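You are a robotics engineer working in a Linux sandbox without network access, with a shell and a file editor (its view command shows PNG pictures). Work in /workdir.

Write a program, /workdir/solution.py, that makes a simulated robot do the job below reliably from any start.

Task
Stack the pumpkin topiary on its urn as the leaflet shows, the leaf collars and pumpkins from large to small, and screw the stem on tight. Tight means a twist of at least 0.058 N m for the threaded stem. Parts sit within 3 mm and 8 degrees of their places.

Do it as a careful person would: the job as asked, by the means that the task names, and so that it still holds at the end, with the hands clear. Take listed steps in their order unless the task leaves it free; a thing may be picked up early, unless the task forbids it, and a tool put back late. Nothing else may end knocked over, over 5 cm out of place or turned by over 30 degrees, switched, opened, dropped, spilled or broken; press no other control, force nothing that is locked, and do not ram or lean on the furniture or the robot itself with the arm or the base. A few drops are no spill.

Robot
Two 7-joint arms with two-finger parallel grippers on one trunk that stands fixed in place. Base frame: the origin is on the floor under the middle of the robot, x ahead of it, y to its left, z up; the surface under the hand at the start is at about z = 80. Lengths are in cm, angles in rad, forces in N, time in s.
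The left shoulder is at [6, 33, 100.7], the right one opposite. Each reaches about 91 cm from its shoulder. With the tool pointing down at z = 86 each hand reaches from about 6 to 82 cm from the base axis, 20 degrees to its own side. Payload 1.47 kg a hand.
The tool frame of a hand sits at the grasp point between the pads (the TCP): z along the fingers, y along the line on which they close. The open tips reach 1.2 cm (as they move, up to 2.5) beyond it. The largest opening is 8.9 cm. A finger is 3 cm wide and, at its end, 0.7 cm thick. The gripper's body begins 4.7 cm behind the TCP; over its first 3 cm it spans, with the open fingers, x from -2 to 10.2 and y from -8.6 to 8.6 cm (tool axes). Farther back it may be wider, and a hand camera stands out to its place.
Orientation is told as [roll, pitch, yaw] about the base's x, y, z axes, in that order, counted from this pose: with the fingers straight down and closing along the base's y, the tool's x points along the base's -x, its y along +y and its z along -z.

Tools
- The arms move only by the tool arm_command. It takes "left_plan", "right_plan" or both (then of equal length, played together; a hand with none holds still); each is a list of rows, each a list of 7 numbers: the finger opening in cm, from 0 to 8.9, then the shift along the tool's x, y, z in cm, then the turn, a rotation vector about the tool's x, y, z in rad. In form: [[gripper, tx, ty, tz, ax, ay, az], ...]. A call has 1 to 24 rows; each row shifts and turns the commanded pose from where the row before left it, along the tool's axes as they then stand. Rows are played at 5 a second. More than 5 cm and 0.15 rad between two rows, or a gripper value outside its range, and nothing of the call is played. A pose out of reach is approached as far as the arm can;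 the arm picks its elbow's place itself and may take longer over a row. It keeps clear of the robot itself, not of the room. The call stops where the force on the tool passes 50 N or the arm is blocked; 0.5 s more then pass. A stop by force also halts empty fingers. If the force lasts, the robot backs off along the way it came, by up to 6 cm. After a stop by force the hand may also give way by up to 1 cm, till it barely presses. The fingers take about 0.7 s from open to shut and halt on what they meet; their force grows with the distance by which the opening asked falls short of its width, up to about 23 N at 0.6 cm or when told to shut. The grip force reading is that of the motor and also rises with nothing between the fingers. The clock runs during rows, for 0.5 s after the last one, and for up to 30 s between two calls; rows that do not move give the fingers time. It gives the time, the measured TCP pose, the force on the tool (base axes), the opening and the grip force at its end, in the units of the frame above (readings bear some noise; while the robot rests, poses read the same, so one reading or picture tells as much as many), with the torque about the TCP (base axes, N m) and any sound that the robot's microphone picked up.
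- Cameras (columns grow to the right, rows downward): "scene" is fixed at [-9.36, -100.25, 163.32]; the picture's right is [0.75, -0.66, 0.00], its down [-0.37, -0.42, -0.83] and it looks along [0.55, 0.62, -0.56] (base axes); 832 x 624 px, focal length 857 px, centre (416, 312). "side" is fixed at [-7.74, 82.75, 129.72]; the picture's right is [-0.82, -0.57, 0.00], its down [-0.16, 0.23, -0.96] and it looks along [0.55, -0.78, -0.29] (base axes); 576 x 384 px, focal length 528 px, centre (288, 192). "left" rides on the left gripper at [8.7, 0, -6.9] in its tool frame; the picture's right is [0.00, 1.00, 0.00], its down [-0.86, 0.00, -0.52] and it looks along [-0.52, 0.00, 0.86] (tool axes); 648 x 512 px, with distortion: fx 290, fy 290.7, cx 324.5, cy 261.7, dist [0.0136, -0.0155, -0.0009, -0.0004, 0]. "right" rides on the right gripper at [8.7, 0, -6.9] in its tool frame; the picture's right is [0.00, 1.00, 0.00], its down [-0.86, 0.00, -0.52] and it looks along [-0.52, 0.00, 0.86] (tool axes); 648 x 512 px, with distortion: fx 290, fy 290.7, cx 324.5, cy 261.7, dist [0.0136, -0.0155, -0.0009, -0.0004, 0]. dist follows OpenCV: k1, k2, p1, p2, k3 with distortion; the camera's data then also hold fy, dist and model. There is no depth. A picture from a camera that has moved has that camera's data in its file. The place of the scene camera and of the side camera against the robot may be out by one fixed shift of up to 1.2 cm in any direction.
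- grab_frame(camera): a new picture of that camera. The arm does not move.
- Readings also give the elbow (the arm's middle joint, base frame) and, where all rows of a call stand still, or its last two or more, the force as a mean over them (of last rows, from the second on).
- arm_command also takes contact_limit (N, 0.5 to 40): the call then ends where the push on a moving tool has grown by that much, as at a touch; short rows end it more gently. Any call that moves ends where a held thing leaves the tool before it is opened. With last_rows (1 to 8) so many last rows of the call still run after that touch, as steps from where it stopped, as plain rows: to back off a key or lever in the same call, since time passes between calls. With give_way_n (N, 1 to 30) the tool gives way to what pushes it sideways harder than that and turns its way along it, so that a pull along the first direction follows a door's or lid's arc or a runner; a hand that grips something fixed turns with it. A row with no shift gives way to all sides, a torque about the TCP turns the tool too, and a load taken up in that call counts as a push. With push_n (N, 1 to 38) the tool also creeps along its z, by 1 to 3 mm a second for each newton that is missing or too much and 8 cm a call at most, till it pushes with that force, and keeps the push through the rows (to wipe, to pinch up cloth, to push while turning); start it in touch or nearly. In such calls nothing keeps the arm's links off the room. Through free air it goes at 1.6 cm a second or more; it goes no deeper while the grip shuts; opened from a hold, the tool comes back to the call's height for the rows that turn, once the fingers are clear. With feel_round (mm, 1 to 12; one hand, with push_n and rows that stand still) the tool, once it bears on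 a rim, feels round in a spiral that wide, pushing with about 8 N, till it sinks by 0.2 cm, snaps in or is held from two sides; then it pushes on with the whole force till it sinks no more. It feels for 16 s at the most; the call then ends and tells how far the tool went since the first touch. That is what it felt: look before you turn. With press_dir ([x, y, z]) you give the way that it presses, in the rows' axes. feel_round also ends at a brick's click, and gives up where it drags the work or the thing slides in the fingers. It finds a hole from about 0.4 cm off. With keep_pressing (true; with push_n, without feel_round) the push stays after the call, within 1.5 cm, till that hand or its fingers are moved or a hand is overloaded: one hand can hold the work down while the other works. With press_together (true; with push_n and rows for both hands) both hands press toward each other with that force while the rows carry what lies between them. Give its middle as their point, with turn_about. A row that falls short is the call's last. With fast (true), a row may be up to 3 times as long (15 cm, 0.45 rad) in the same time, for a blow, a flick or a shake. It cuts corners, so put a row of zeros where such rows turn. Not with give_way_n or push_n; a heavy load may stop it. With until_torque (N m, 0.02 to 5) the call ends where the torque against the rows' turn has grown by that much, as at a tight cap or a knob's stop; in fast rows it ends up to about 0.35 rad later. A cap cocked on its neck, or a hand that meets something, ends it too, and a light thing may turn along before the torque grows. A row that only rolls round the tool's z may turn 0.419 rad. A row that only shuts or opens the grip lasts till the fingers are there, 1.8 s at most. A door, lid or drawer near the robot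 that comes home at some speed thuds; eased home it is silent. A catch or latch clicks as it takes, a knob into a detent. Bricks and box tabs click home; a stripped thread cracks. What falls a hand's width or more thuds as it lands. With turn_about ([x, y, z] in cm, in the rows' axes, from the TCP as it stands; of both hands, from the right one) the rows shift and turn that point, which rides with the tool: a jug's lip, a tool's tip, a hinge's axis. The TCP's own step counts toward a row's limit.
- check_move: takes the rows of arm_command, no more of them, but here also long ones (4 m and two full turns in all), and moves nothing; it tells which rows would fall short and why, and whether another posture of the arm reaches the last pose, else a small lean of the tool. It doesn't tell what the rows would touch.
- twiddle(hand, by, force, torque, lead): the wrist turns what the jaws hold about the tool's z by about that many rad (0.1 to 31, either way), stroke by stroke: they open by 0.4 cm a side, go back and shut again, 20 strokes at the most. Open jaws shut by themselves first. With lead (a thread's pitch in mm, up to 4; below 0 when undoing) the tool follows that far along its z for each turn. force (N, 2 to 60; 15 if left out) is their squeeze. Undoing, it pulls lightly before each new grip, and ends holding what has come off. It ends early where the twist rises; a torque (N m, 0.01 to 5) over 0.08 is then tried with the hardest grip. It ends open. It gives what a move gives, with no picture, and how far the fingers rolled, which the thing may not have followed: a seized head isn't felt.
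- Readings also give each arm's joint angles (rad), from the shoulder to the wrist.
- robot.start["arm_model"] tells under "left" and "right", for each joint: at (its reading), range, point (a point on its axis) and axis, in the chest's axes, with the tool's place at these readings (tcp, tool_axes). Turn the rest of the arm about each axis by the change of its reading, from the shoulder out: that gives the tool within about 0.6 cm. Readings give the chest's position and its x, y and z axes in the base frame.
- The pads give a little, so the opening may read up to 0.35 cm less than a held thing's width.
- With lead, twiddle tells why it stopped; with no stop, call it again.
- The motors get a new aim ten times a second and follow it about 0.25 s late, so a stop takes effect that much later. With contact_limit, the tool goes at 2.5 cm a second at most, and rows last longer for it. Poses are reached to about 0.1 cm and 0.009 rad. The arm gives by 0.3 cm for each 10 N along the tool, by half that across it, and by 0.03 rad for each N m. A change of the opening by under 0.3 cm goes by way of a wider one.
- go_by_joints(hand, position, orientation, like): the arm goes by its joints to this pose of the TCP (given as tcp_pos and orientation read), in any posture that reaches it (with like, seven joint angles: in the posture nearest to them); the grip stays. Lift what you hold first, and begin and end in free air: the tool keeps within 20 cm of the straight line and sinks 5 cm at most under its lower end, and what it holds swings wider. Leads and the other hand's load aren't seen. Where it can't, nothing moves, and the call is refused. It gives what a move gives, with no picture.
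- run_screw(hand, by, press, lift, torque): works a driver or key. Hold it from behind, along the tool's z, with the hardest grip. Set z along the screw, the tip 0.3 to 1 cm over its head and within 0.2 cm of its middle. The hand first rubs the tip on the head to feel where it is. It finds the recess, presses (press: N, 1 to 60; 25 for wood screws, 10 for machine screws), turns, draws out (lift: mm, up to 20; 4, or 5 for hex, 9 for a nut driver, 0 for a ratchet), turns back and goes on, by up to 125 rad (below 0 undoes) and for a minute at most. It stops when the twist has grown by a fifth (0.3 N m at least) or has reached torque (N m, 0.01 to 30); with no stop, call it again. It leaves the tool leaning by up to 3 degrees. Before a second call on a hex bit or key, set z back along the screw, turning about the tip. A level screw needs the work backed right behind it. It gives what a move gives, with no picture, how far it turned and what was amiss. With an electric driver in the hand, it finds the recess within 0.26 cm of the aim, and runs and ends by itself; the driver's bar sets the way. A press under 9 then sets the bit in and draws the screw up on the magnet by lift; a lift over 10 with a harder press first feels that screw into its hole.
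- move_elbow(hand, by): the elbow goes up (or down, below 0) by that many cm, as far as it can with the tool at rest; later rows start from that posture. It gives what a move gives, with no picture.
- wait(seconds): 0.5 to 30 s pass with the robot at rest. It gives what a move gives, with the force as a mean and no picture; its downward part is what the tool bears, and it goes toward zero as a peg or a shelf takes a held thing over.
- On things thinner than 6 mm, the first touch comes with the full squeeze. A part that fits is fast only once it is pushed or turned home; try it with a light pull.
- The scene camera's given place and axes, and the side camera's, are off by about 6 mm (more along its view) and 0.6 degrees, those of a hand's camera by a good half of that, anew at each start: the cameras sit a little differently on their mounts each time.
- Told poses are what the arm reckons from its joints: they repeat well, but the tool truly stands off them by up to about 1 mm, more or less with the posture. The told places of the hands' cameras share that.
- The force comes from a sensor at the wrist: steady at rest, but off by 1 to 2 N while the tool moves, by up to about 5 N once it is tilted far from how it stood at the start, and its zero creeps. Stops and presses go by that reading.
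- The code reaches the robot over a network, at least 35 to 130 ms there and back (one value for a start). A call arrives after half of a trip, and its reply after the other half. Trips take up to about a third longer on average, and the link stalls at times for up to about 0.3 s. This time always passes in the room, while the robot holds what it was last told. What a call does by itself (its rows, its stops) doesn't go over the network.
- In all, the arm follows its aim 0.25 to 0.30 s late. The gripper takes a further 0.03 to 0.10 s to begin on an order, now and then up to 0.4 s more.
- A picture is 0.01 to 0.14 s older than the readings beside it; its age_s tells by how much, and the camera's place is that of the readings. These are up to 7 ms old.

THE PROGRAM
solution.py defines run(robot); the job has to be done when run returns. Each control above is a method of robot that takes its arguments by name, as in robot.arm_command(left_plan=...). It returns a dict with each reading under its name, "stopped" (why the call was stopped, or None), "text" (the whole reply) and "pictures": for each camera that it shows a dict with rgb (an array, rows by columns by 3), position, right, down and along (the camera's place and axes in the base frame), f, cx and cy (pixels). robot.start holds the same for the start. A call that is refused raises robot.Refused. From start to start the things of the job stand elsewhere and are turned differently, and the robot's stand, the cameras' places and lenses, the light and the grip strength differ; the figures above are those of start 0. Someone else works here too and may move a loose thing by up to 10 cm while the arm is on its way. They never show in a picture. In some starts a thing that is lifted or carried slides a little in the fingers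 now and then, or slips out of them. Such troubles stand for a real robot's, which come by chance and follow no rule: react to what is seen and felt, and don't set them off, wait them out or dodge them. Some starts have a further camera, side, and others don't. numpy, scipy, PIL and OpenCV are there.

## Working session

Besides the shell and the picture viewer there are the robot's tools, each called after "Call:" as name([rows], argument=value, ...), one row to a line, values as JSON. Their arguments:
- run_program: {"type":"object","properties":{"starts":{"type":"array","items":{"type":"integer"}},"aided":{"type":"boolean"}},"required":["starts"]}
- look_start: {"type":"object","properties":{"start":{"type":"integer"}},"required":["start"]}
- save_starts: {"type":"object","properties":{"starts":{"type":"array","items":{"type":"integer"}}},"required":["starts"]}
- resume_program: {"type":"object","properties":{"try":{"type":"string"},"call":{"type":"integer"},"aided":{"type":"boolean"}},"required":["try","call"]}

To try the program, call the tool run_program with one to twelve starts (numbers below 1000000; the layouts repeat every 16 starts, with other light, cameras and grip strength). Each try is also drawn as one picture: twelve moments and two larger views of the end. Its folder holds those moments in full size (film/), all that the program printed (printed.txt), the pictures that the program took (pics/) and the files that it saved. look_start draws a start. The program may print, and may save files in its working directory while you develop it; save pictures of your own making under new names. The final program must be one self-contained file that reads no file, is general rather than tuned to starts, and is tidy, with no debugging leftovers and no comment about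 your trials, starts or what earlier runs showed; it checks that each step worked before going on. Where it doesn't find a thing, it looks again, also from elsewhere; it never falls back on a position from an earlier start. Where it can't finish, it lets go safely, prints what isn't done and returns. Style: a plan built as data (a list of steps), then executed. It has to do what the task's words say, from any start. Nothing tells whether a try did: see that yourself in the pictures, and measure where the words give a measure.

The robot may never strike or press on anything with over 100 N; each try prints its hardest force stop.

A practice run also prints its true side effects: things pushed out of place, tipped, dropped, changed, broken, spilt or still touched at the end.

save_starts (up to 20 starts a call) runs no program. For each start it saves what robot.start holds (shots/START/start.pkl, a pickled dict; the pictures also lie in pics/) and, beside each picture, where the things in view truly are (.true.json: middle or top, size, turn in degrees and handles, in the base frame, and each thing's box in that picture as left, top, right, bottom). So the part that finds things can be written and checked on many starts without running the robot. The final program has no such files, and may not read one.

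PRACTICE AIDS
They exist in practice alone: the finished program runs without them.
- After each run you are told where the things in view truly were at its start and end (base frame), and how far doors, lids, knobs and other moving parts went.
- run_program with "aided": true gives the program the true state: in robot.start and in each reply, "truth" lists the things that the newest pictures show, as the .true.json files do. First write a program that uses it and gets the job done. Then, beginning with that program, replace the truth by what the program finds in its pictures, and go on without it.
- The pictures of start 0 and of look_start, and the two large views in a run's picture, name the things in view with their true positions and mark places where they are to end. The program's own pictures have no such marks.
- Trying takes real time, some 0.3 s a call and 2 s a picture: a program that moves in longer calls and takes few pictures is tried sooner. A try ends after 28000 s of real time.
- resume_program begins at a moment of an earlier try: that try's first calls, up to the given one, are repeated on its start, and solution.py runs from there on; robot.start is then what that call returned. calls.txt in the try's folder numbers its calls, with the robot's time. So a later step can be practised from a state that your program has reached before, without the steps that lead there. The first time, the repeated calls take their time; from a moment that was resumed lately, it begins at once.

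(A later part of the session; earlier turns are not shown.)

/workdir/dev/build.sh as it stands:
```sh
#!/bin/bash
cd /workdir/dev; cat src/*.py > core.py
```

Call:
resume_program(try="runs/018_start42", call=287, aided=true)

```text
start 42: the program ran to its end; ended at 574 s after 44 calls; force stops 0; side effects: none; picture: runs/045_start42/film.png
truly, at the start (base frame, cm): topiary urn middle [58.2, -16.8, 91.5], turned 64.0 degrees; leaf collar middle [65.3, -51.4, 81.7], turned 101.0 degrees; large topiary pumpkin middle [54.4, 14.1, 83.1], turned -152.0 degrees; leaf collar middle [44.8, -31.9, 81.4], turned -7.0 degrees; middle-sized topiary pumpkin middle [60.3, -2.4, 82.8], turned -107.0 degrees; leaf collar middle [44.8, -22.3, 80.8], turned 164.0 degrees; small topiary pumpkin middle [45.4, -4.3, 81.6], turned -132.0 degrees; threaded stem middle [47.6, -55.8, 80.9], turned 167.0 degrees; mini pumpkin middle [51.7, 28.0, 83.6], turned 118.0 degrees; mini pumpkin middle [58.0, 29.5, 83.6], turned -5.0 degrees; topiary pumpkin board middle [60.7, 6.5, 80.4], turned -91.0 degrees; tall foam gourd middle [57.0, 36.7, 87.5], turned -76.0 degrees; wooden crate middle [55.0, 36.0, 85.5], turned 0.0 degrees
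truly, at the end (base frame, cm): topiary urn middle [58.2, -16.8, 91.5], turned 64.0 degrees; leaf collar middle [58.3, -16.8, 86.8], turned 131.0 degrees; large topiary pumpkin middle [58.1, -16.7, 89.8], turned 148.0 degrees; leaf collar middle [58.2, -16.9, 92.8], turned 176.0 degrees; middle-sized topiary pumpkin middle [58.2, -16.8, 95.5], turned -91.0 degrees; leaf collar middle [58.2, -16.8, 98.2], turned 180.0 degrees; small topiary pumpkin middle [58.1, -16.8, 100.6], turned -147.0 degrees; threaded stem middle [47.6, -55.8, 80.9], turned 167.0 degrees; topiary pumpkin board middle [60.7, 6.5, 80.4], turned -91.0 degrees; topiary leaflet middle [82.9, -21.2, 93.3], turned -91.0 degrees; lantern door middle [96.1, -3.2, 92.6], turned to 0.0 degrees (shut 0.0, open 120.0); topiary collar board middle [57.7, -40.8, 80.4], turned -88.0 degrees; mini pumpkin middle [51.7, 28.0, 83.6], turned 118.0 degrees; fabric maple leaf middle [51.5, -61.3, 80.0], its own corners [[55.6, -59.9, 80.0], [47.8, -58.9, 80.0], [46.9, -63.3, 80.0], [55.4, -64.4, 80.0]], 100% lying open; mini pumpkin middle [58.0, 29.5, 83.6], turned -5.0 degrees; mini pumpkin middle [72.7, 28.0, 83.6], turned -47.0 degrees
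truly, parts that move: lantern door turns from 0 (shut) to 120 (open) degrees: 0 at the start, 0 to 0 on the way, 0 at the end; middle bench drawer slides from 0 (shut) to 360 (open) mm: 0 at the start, 0 to 0 on the way, 0 at the end
sim time [ 58.23 -16.75  86.  ] [58.2, -16.8, 91.5]
sim time 574.0 calls 331 pics 10 cpu 8
```

```bash
cd /workdir && cut -c1-220 runs/045_start42/debug.txt
```

```text
  #295 measured pS [45.45 -4.29 81.67] tilt 3 fit 0.76 | err [0.05 0.01 0.07] tilt 0
  threading_grasp left lean 0.55 cost 2.3+1.5 to [ 62.71  -9.62 102.22] 1.8s
    #301 shows take pS True 0.96/0.49 true off 0.1
    #307 HELD pS true-thought [-0.21 -0.04  0.02] in tool [ 0.17 -0.04 -0.12] tilt 0 gap 4.1; urn true-thought [-5.11 -7.02]
    #307 carry [41.72 -4.28 89.31] [41.41 -3.91 91.  ] [49.19 -9.78 91.  ] [ 54.74  -9.78 109.52] top 91 dq 0.8 0.1s
    #311 HELD pS true-thought [-0.12 -0.01  0.03] in tool [ 0.08 -0.01 -0.09] tilt 0 gap 4.1; urn true-thought [-5.11 -7.02]
    #311 shows approach_rod urn False 0.12/0.15 true off 8.7
  #311 measured urn [ 58.23 -16.75  86.  ] tilt 0 fit 0.67 | err [ 0.03  0.05 -5.5 ] tilt 0
    #311 carry [ 54.79  -9.83 109.51] [ 49.95 -14.53 109.52] top 110 dq 0.2 0.0s
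    #313 HELD pS true-thought [-0.11 -0.02  0.05] in tool [ 0.06 -0.04 -0.09] tilt 0 gap 4.1; urn true-thought [-0.03 -0.05]
    #313 shows approach_rod urn True 0.53/0.30 true off 0.1
    #318 slide_down arm_command  stop=stopped in row 5 (left hand): LIMIT was asked; the commanded z=102.29 F=[-1.3 -0.6  1.9] Tz=0.07 gap=4.1 []
  #331 measured urn [ 58.3  -16.78  86.  ] tilt 0 fit 0.52 | err [ 0.1   0.02 -5.5 ] tilt 0
    #331 shows sits pS True 0.88/0.45 true off 0.1
sim time [ 58.23 -16.75  86.  ] [58.2, -16.8, 91.5]
sim time 574.0 calls 331 pics 10 cpu 8
```

```bash
cd /workdir && cat dev/mk.sh && ls dev/src && wc -l dev/src/*.py
```

```text
#!/bin/bash
cd /workdir; dev/build.sh; if [ "$1" = final ]; then cp dev/core.py solution.py; else cat dev/core.py dev/hook.py > solution.py; fi; python3 -c "import solution"
10_geom.py
15_parts.py
20_arm.py
30_space.py
35_view.py
40_hand.py
50_calib.py
55_colour.py
60_survey.py
70_fit.py
75_grip.py
80_job.py
  117 dev/src/10_geom.py
   31 dev/src/15_parts.py
  121 dev/src/20_arm.py
   81 dev/src/30_space.py
   88 dev/src/35_view.py
  261 dev/src/40_hand.py
   51 dev/src/50_calib.py
   58 dev/src/55_colour.py
  100 dev/src/60_survey.py
  223 dev/src/70_fit.py
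  203 dev/src/75_grip.py
  421 dev/src/80_job.py
 1755 total
```

```bash
cd /workdir && dev/mk.sh final && sed -n 1,520p solution.py
```

```text
"""Stacks the pumpkin topiary on its urn and screws the stem on. Lengths are in cm, angles in rad."""
import math
from dataclasses import dataclass
from functools import cached_property
from itertools import product

import cv2
import numpy as np
from scipy import ndimage
from scipy.optimize import least_squares
from scipy.spatial.transform import Rotation

HANDS = ("left", "right")
UP = np.array([0.0, 0.0, 1.0])
TABLE_Z = 80.0
BOARD_Z = 80.9
WIDE_OPEN = 8.9


class Trouble(Exception):
    """A step did not work out."""


class DeadEnd(Trouble):
    """Trouble that another attempt would not mend."""


# ---------------------------------------------------------------- geometry

def unit(v):
    v = np.asarray(v, float)
    return v / np.maximum(np.linalg.norm(v, axis=-1, keepdims=True), 1e-12)


def norm(v):
    return np.linalg.norm(v, axis=-1)


def turn(vector):
    return Rotation.from_rotvec(np.array(vector, float)).as_matrix()


def turn_vector(matrix):
    return Rotation.from_matrix(matrix).as_rotvec()


def angle_between(a, b):
    return math.acos(float(np.clip(unit(a) @ unit(b), -1, 1)))


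def heading(yaw):
    return np.array([math.cos(yaw), math.sin(yaw), 0.0])


def frame_along(axis):
    """The frame that the shortest turn from upright to this axis gives."""
    side = np.cross(UP, axis)
    if norm(side) < 1e-9:
        return np.eye(3) if axis[2] > 0 else np.diag([1.0, -1.0, -1.0])
    return turn(unit(side) * angle_between(UP, axis))


def circle(radius, z=0.0, count=24):
    """Points on a level circle and the outward directions there."""
    angles = np.arange(count) * 2 * np.pi / count
    outward = np.stack([np.cos(angles), np.sin(angles), 0 * angles], -1)
    return radius * outward + z * UP, outward


def lattice(reach, step, rises):
    steps = np.arange(-reach, reach + 1e-6, step)
    return np.stack(np.meshgrid(steps, steps, rises), -1).reshape(-1, 3)


def grid_points(xs, ys, z):
    return np.stack(np.broadcast_arrays(xs[:, None], ys[None], z), -1)


FINGERS_DOWN = np.diag([-1.0, 1.0, -1.0])


def tool_axes(yaw, lean):
    """Fingers down, then leaning to point along the heading yaw; the camera is then on the low side."""
    return turn([0, 0, yaw]) @ turn([0, -lean, 0]) @ FINGERS_DOWN


@dataclass
class Pose:
    p: np.ndarray
    R: np.ndarray

    def __matmul__(self, other):
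        return Pose(self.p + self.R @ other.p, self.R @ other.R)

    def inverse(self):
        return Pose(-self.R.T @ self.p, self.R.T)

    def apply(self, points):
        return np.asarray(points, float) @ self.R.T + self.p

    def shifted(self, by):
        return Pose(self.p + by, self.R)

    def backed(self, by):
        return self.shifted(-by * self.R[:, 2])

    def towards(self, other, share):
        return Pose(self.p + share * (other.p - self.p), self.R @ turn(share * turn_vector(self.R.T @ other.R)))

    def steps_to(self, other, shift, angle):
        return max(1, math.ceil(max(norm(other.p - self.p) / shift, norm(turn_vector(self.R.T @ other.R)) / angle)))

    @property
    def axis(self):
        return self.R[:, 2]


# ---------------------------------------------------------------- the things of the job

@dataclass(frozen=True)
class Part:
    name: str
    kind: str
    colour: str
    radius: float
    height: float
    grip_width: float


URN = Part("urn", "urn", "moss", 4.9, 6.2, 0.0)
LARGE_COLLAR = Part("large leaf collar", "collar", "brown", 4.85, 1.6, 2.6)
LARGE_PUMPKIN = Part("large pumpkin", "pumpkin", "green", 2.95, 4.4, 5.8)
MIDDLE_COLLAR = Part("middle leaf collar", "collar", "orange", 3.9, 1.6, 2.6)
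MIDDLE_PUMPKIN = Part("middle pumpkin", "pumpkin", "white", 2.5, 3.8, 4.9)
SMALL_COLLAR = Part("small leaf collar", "collar", "red", 3.25, 1.6, 2.6)
SMALL_PUMPKIN = Part("small pumpkin", "pumpkin", "teal", 2.05, 3.2, 4.05)
STEM = Part("stem", "stem", "bark", 1.05, 3.4, 1.6)
STACK = (LARGE_COLLAR, LARGE_PUMPKIN, MIDDLE_COLLAR, MIDDLE_PUMPKIN, SMALL_COLLAR, SMALL_PUMPKIN, STEM)

MOSS_Z = 86.0
MOSS_RADIUS = 4.35
ROD_TOP_Z = 103.1
ROD_RADIUS = 0.3
HUB_RADIUS = 1.35
LEAF_DEPTH = 1.33
HOLE_RADIUS = 0.39


# ---------------------------------------------------------------- the robot's body

FINGER_HALF_WIDTH = 1.5
FINGER_TIP = 0.7


def tip_reach(gap):
    """How far the finger tips stand beyond the TCP; the linkage swings them forward as they close."""
    return -3.0 + math.sqrt(5.5 ** 2 - (gap / 2 - 0.9) ** 2)


def gripper_balls(gap):
    """Balls (x, y, z, radius) in the tool frame that cover the gripper: first the fingers, then the rest."""
    tip, half = tip_reach(gap), gap / 2
    fingers = [(x, s * (half + 0.35), tip - back, 0.4)
               for s in (-1, 1) for x in (-1.1, 0, 1.1) for back in (0.4, 1.3, 2.2, 3.1)]
    rest = []
    for s in (-1, 1):
        rest += [(0, s * (half + 1.2), tip - 3.9, 1.5), (0, s * (half + 2.1), tip - 5.8, 1.3),
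                 (0, s * (half + 3.0), tip - 7.6, 1.3)]
    rest += [(x, y, -5.9, 1.3) for x in (-1.0, 1.0) for y in (-4, -2, 0, 2, 4)]
    rest += [(0, y, z, r) for y in (-2.6, 0, 2.6) for z, r in ((-7.8, 2.8), (-10.5, 3.2), (-13.2, 3.6))]
    rest += [(-4.7, y, z, 1.15) for y in (-0.8, 0.8) for z in (-9.1, -10.9)]
    rest += [(9.5, 0, -8.0, 1.9), (7.3, 0, -9.8, 0.9), (5.5, 0, -11.0, 0.9)]
    rest += [(0, 0, -16.8, 5.3), (0, 0, -21, 4.5), (0, 0, -25, 4.5)]
    return np.array(fingers), np.array(rest, float)


class Arm:
    """Kinematics of one arm, for many postures at once."""

    def __init__(self, model, chest):
        self.rest = np.array(model["at"])
        self.limits = np.array(model["range"])
        self.points = chest.apply(model["point"])
        self.axes = unit(model["axis"]) @ chest.R.T
        self.tool = chest @ Pose(np.array(model["tcp"]), Rotation.from_matrix(np.array(model["tool_axes"]).T).as_matrix())
        self.skews = np.array([np.cross(np.eye(3), a) for a in self.axes])
        shoulder, elbow, wrist = self.points[0], self.points[3], self.points[4]
        bend = wrist + self.axes[4] * ((elbow - wrist) @ self.axes[4])
        balls = [(2, shoulder + share * (elbow - shoulder), 7.0) for share in (0, 0.35, 0.7, 1)]
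        balls += [(3, (elbow + bend) / 2 + 0.1 * (wrist - bend), 6.5)]
        balls += [(4, bend + share * (wrist - bend), 6.0) for share in (0.25, 0.43, 0.61, 0.8)]
        balls += [(4, wrist + side * self.axes[5], 5.5) for side in (-3.5, 3.5)]
        balls += [(5, (wrist + self.points[6]) / 2, 4.5)]
        self.ball_link = [b[0] for b in balls]
        self.ball_at = np.array([b[1] for b in balls])
        self.ball_radius = np.array([b[2] for b in balls])

    def links(self, q):
        """Turn and shift of each link, shaped (n, 7, 3, 3) and (n, 7, 3)."""
        d = np.atleast_2d(q) - self.rest
        turns = (np.eye(3) + np.sin(d)[..., None, None] * self.skews
                 + (1 - np.cos(d))[..., None, None] * (self.skews @ self.skews))
        shifts = self.points - np.einsum("njab,jb->nja", turns, self.points)
        for j in range(1, 7):
            shifts[:, j] = shifts[:, j - 1] + np.einsum("nab,nb->na", turns[:, j - 1], shifts[:, j])
            turns[:, j] = turns[:, j - 1] @ turns[:, j]
        return turns, shifts

    def tool_of(self, turns, shifts):
        return turns[:, 6] @ self.tool.p + shifts[:, 6], turns[:, 6] @ self.tool.R

    def pose(self, q):
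        p, R = self.tool_of(*self.links(q))
        return Pose(p[0], R[0])

    def balls(self, q, carried):
        """Middles (n, m, 3) and radii (m) of the arm's balls and of those carried in the tool frame."""
        turns, shifts = self.links(q)
        own = np.einsum("nmab,mb->nma", turns[:, self.ball_link], self.ball_at) + shifts[:, self.ball_link]
        p, R = self.tool_of(turns, shifts)
        at_tool = np.einsum("nab,mb->nma", R, carried[:, :3]) + p[:, None]
        return np.concatenate([own, at_tool], 1), np.concatenate([self.ball_radius, carried[:, 3]])

    def solve(self, q, p, R, rounds, damping=1e-3):
        """Moves postures to the tool poses by least joint motion, as the robot does. Gives them, the miss and the ease."""
        q = np.array(q, float)
        for i in range(rounds + 1):
            turns, shifts = self.links(q)
            now_p, now_R = self.tool_of(turns, shifts)
            axes = np.einsum("njab,jb->nja", turns, self.axes)
            points = np.einsum("njab,jb->nja", turns, self.points) + shifts
            jacobian = np.concatenate([np.cross(axes, now_p[:, None] - points) / 30, axes], 2)
            error = np.concatenate([(p - now_p) / 30, turn_vector(R @ now_R.transpose(0, 2, 1))], 1)
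            square = jacobian.transpose(0, 2, 1) @ jacobian
            if i == rounds:
                return q, norm(error), np.sqrt(np.abs(np.linalg.eigvalsh(square)[:, 0]))
            step = (jacobian @ np.linalg.solve(square + damping * np.eye(6), error[..., None]))[..., 0]
            q += step * np.minimum(1, 0.5 / np.maximum(np.abs(step).max(1, keepdims=True), 1e-9))

    def slack(self, q):
        return np.minimum(q - self.limits[:, 0], self.limits[:, 1] - q).min(-1)

    def postures(self, p, R):
        """Elbow-up postures, with the elbow swung to several sides, for each tool pose. Gives them and their pose's index."""
        swings = np.array([-1.3, -0.85, -0.4, 0.0, 0.4, 0.85, 1.3])
        index = np.repeat(np.arange(len(p)), len(swings))
        p, R, swing = p[index], R[index], np.tile(swings, len(p))
        wrist = p - 22 * R[:, :, 2] - self.points[0]
        now = self.points[4] - self.points[0]
        q = np.tile(self.rest, (len(p), 1))
        ahead = np.sign(np.cross(self.axes[1], UP) @ now)
        aim = np.arctan2(wrist[:, 1], wrist[:, 0])
        first = np.cross(self.axes[1], UP) * ahead
        q[:, 0] += (aim - math.atan2(first[1], first[0])) * self.axes[0][2]
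        q[:, 1] = np.clip((norm(wrist) - 38) / 28, 0.15, 1.2) * ahead
        q[:, 0] -= 0.7 * swing * self.axes[0][2] * self.axes[2][2] / abs(self.axes[2][2])
        q[:, 2] = swing
        q[:, 3] = np.clip(2.7 - (norm(wrist) - 25) / 22, 0.7, 2.6)
        q[:, 4], q[:, 5] = 0.0, 0.9
        _, now_R = self.tool_of(*self.links(q))
        last_axis = np.sign(self.axes[6] @ self.tool.axis)
        local = now_R.transpose(0, 2, 1) @ R
        q[:, 6] += last_axis * np.arctan2(local[:, 1, 0] - local[:, 0, 1], local[:, 0, 0] + local[:, 1, 1])
        q, miss, _ = self.solve(q, p, R, 14)
        q[:, ::2] = (q[:, ::2] + np.pi) % (2 * np.pi) - np.pi
        good = (miss < 2e-3) & (self.slack(q) > 0.08)
        return q[good], index[good]


# ---------------------------------------------------------------- what is in the way

GRID_LOW = np.array([20.0, -78.0, TABLE_Z])
GRID_SHAPE = (76, 130, 50)
NEAR_X, FAR_X = 39.0, 88.0
MAP_STEP = 0.25
MAP_XS, MAP_YS = (GRID_LOW[k] + np.arange(0, GRID_SHAPE[k], MAP_STEP) for k in (0, 1))


def drum_distance(points, pose, radius, half_height):
    local = (points - pose.p) @ pose.R
    out = np.stack([np.hypot(local[..., 0], local[..., 1]) - radius, np.abs(local[..., 2]) - half_height], -1)
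    return norm(np.maximum(out, 0)) + np.minimum(out.max(-1), 0)


def drums_of(part, pose):
    """Drums (pose, radius, half height) that cover a thing. The urn's pose is at the moss, the others' at their middles."""
    if part.kind == "urn":
        rod = (ROD_TOP_Z - MOSS_Z) / 2
        return [(pose.backed(4), 4.1, 2), (pose.backed(0.9), part.radius, 1.2), (pose.backed(-rod), ROD_RADIUS, rod)]
    if part.kind == "collar":
        return [(pose.backed(0.55), part.radius, 0.25), (pose, HUB_RADIUS, part.height / 2)]
    return [(pose, part.radius, part.height / 2)]


def balls_of(part, pose):
    """Balls (x, y, z, radius) that cover a carried part."""
    if part.kind == "collar":
        middles, radii = np.vstack([circle(part.radius - 0.4, -0.4, 12)[0], np.zeros(3)]), [0.4] * 12 + [0.8]
    elif part.kind == "stem":
        middles, radii = np.outer([-0.8, 0, 0.8], UP), [0.9] * 3
    else:
        middles, radii = circle(part.radius - part.height / 2, 0, 6)[0], [part.height / 2] * 6
    return np.column_stack([pose.apply(middles), radii])


class Space:
    """The table, the boards and the surroundings as maps, and the things of the job by their last known poses."""

    def __init__(self):
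        self.poses = {}
        unknown = np.broadcast_to(MAP_XS[::4, None] > NEAR_X, GRID_SHAPE[:2])
        self.set_room(np.full((len(MAP_XS), len(MAP_YS)), BOARD_Z), np.zeros(GRID_SHAPE[:2], bool),
                      np.where(unknown, ROD_TOP_Z, TABLE_Z))

    def set_room(self, floor, bare, heights):
        self.floor, self.bare = floor, bare
        solid = GRID_LOW[2] + np.arange(GRID_SHAPE[2]) < heights[..., None] - 1e-6
        self.distance = ndimage.distance_transform_edt(~solid).astype(np.float32) - 0.5

    def floor_at(self, points):
        cell = np.clip(np.rint((points[..., :2] - GRID_LOW[:2]) / MAP_STEP).astype(int), 0, np.array(self.floor.shape) - 1)
        return self.floor[cell[..., 0], cell[..., 1]]

    def gaps(self, middles, radii, ignore=(), floor=True):
        """Free distance around each ball."""
        cells = np.moveaxis(middles - GRID_LOW, -1, 0)
        gap = ndimage.map_coordinates(self.distance, cells, order=1, mode="nearest")
        if floor:
            gap = np.minimum(gap, middles[..., 2] - np.where(np.greater(radii, 1), BOARD_Z - 0.3, self.floor_at(middles)))
        for part, pose in self.poses.items():
            if part not in ignore:
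                for drum in drums_of(part, pose):
                    gap = np.minimum(gap, drum_distance(middles, *drum))
        return gap - radii

    def free_spots(self, part, near, count=4):
        """Roomy places on bare, level ground where the part could stand, as its poses there."""
        cells = grid_points(MAP_XS[::4], MAP_YS[::4], self.floor[::4, ::4] + part.height / 2)
        level = np.maximum(*(ndimage.distance_transform_edt(self.bare & (self.floor[::4, ::4] == z)) for z in (TABLE_Z, BOARD_Z)))
        room = self.gaps(cells, part.radius, floor=False)
        cost = 0.08 * norm(cells - near) + 12 / np.clip(room, 1, 12) + 4 / np.clip(level - part.radius, 0.5, 5)
        cost[(level < part.radius + 1.5) | (room < 3) | (cells[..., 0] < 38) | (cells[..., 0] > 70)] = np.inf
        spots = []
        while len(spots) < count and np.isfinite(cost.min()):
            place = cells[np.unravel_index(cost.argmin(), cost.shape)]
            spots.append(Pose(place, np.eye(3)))
            cost[norm(cells - place) < 9] = np.inf
        return spots


# ---------------------------------------------------------------- cameras

MOUNT = Pose(np.array([8.66, 0.0, -6.9]), np.array([[0, 1, 0], [-0.856, 0, -0.517], [-0.517, 0, 0.856]]).T)
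MOUNT.R = Rotation.from_matrix(MOUNT.R).as_matrix()
PALM_EDGE = (2.4, 0.0, -4.5)


class View:
    """A picture with the pose of its camera (x right, y down, z along)."""

    def __init__(self, picture, mount=None, board_tone=None, gap=WIDE_OPEN):
        self.picture, self.board_tone, self.gap, self.summed = picture, board_tone, gap, {}
        axes = np.array([picture["right"], picture["down"], picture["along"]], float).T
        self.camera = Pose(np.array(picture["position"], float), Rotation.from_matrix(axes).as_matrix())
        self.tool = None
        if mount is not None:
            self.tool = self.camera @ MOUNT.inverse()
            self.camera = self.tool @ mount
        self.focal = np.array([picture["f"], picture.get("fy", picture["f"])])
        self.middle = np.array([picture["cx"], picture["cy"]]) - 0.5
        self.lens = np.array(picture.get("dist", np.zeros(5)), float)
        self.rgb = np.asarray(picture["rgb"], np.float32)

    def project(self, points, camera=None):
        camera = camera or self.camera
        local = (np.asarray(points, float) - camera.p) @ camera.R
        ahead = np.maximum(local[..., 2], 0.3)
        x, y = np.clip(local[..., 0] / ahead, -1.3, 1.3), np.clip(local[..., 1] / ahead, -1.3, 1.3)
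        k1, k2, p1, p2, k3 = self.lens
        r2 = x * x + y * y
        bulge = 1 + r2 * (k1 + r2 * (k2 + r2 * k3))
        bent = np.stack([x * bulge + 2 * p1 * x * y + p2 * (r2 + 2 * x * x),
                         y * bulge + p1 * (r2 + 2 * y * y) + 2 * p2 * x * y], -1)
        return np.where(local[..., 2:] > 0.3, bent * self.focal + self.middle, -1e3)

    def rays(self, pixels):
        bent = (np.asarray(pixels, float) - self.middle) / self.focal
        flat = cv2.undistortPoints(bent.reshape(-1, 1, 2), np.eye(3), self.lens).reshape(bent.shape)
        return unit(np.concatenate([flat, np.ones(flat.shape[:-1] + (1,))], -1)) @ self.camera.R.T

    def inside(self, pixels, margin=1):
        size = np.array(self.rgb.shape[1::-1])
        return ((pixels >= margin) & (pixels <= size - 1 - margin)).all(-1)

    @cached_property
    def unblocked(self):
        """The pixels that the camera's own gripper leaves free."""
        free = np.ones(self.rgb.shape[:2], np.uint8)
        if self.tool is not None:
            balls = np.vstack(gripper_balls(self.gap))
            balls = balls[(balls[:, 2] > -6.5) & (balls[:, 0] < 4)]
            middles = self.tool.apply(balls[:, :3])
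            depths = np.maximum((middles - self.camera.p) @ self.camera.axis, 4)
            for (x, y), radius in zip(self.project(middles), (balls[:, 3] + 0.25) * self.focal[0] / depths):
                cv2.circle(free, (int(x), int(y)), int(radius), 0, -1)
            free[int(self.project(self.tool.apply(PALM_EDGE))[1]):] = 0
        return free

    def sees(self, points):
        pixels = self.project(points)
        return self.inside(pixels, 2) & (sample(self.unblocked, pixels) > 0)

    @cached_property
    def tones(self):
        return tones_of(self.rgb, 0.9) - self.board_tone

    @cached_property
    def shares(self):
        return colour_shares(self.tones)

    def share(self, *colours):
        if colours not in self.summed:
            self.summed[colours] = sum(self.shares[colour].astype(np.float32) for colour in colours) / 255
        return self.summed[colours]


def sample(image, pixels):
    """The image's values at pixels of any array shape, by linear interpolation."""
    flat = np.asarray(pixels, np.float32).reshape(-1, 2)
    padded = np.concatenate([flat, np.zeros((512 - len(flat) % 512, 2), np.float32)]).reshape(-1, 512, 2)
    values = cv2.remap(image, padded, None, cv2.INTER_LINEAR, borderMode=cv2.BORDER_REPLICATE)
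    return values.reshape(-1, *image.shape[2:])[:len(flat)].reshape(np.shape(pixels)[:-1] + image.shape[2:])


def tool_for_camera(position, axes):
    return Pose(position - axes @ MOUNT.p, axes)


# ---------------------------------------------------------------- moving

CRUISE_Z = 110.0
CARRY_ZS = (91.0, 97.0, 103.0)


@dataclass
class Route:
    """Tool poses to pass in straight moves, and the posture to begin them in."""
    hand: "Hand"
    cost: float
    posture: np.ndarray
    poses: list
    choice: int


def cheapest(options):
    return min((option for option in options if option), key=lambda option: option.cost, default=None)


def rows_along(poses, gaps):
    """The rows that lead from the first pose through the others, with these finger gaps."""
    steps = [a.inverse() @ b for a, b in zip(poses, poses[1:])]
    return [[float(gap), *step.p.tolist(), *turn_vector(step.R).tolist()] for gap, step in zip(gaps, steps)]


class Hand:
    """One arm with its gripper: its readings, its moves and what it holds."""

    def __init__(self, rig, name):
        self.rig, self.name, self.side = rig, name, 1 if name == "left" else -1
        start = rig.robot.start
        self.arm = Arm(start["arm_model"][name], Pose(np.array(start["chest position"]), np.array(start["chest axes"]).T))
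        self.asked_gap = WIDE_OPEN
        self.part, self.held = None, None
        self.mount, self.board_tone = None, None

    def reading(self, what):
        return np.array(self.rig.readings[f"{self.name}_{what}"], float)

    @property
    def pose(self):
        return Pose(self.reading("tcp_pos"), Rotation.from_euler("xyz", self.reading("orientation")).as_matrix() @ FINGERS_DOWN)

    @property
    def q(self):
        return self.reading("joint angles")

    @property
    def gap(self):
        return float(self.reading("finger_gap"))

    @property
    def other(self):
        return self.rig.hands[HANDS[1 - HANDS.index(self.name)]]

    @property
    def holds(self):
        return self.part is not None and abs(self.gap - self.part.grip_width) < 0.5

    def check_grip(self):
        if not self.holds:
            raise Trouble(f"the {self.part.name} is not in the fingers")

    def carried(self):
        load = [balls_of(self.part, self.held)] if self.part else []
        return np.vstack([*gripper_balls(self.gap), *load])

    def look(self):
        picture = self.rig.robot.grab_frame(camera=self.name)["pictures"][self.name]
        return View(picture, self.mount or MOUNT, self.board_tone, self.gap)

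    def clearance(self, q, carried=None, ignore=(), partner=True):
        """The least free distance at each posture, counting the other arm as it stands."""
        middles, radii = self.arm.balls(q, self.carried() if carried is None else carried)
        gap = self.rig.space.gaps(middles, radii, ignore).min(1)
        if partner:
            theirs, their_radii = self.other.arm.balls(self.other.q, self.other.carried())
            big, their_big = radii > 1.25, their_radii > 1.25
            apart = norm(middles[:, big, None] - theirs[0, their_big]) - radii[big, None] - their_radii[their_big]
            gap = np.minimum(gap, apart.min((1, 2)) - 1.5)
        return gap
```

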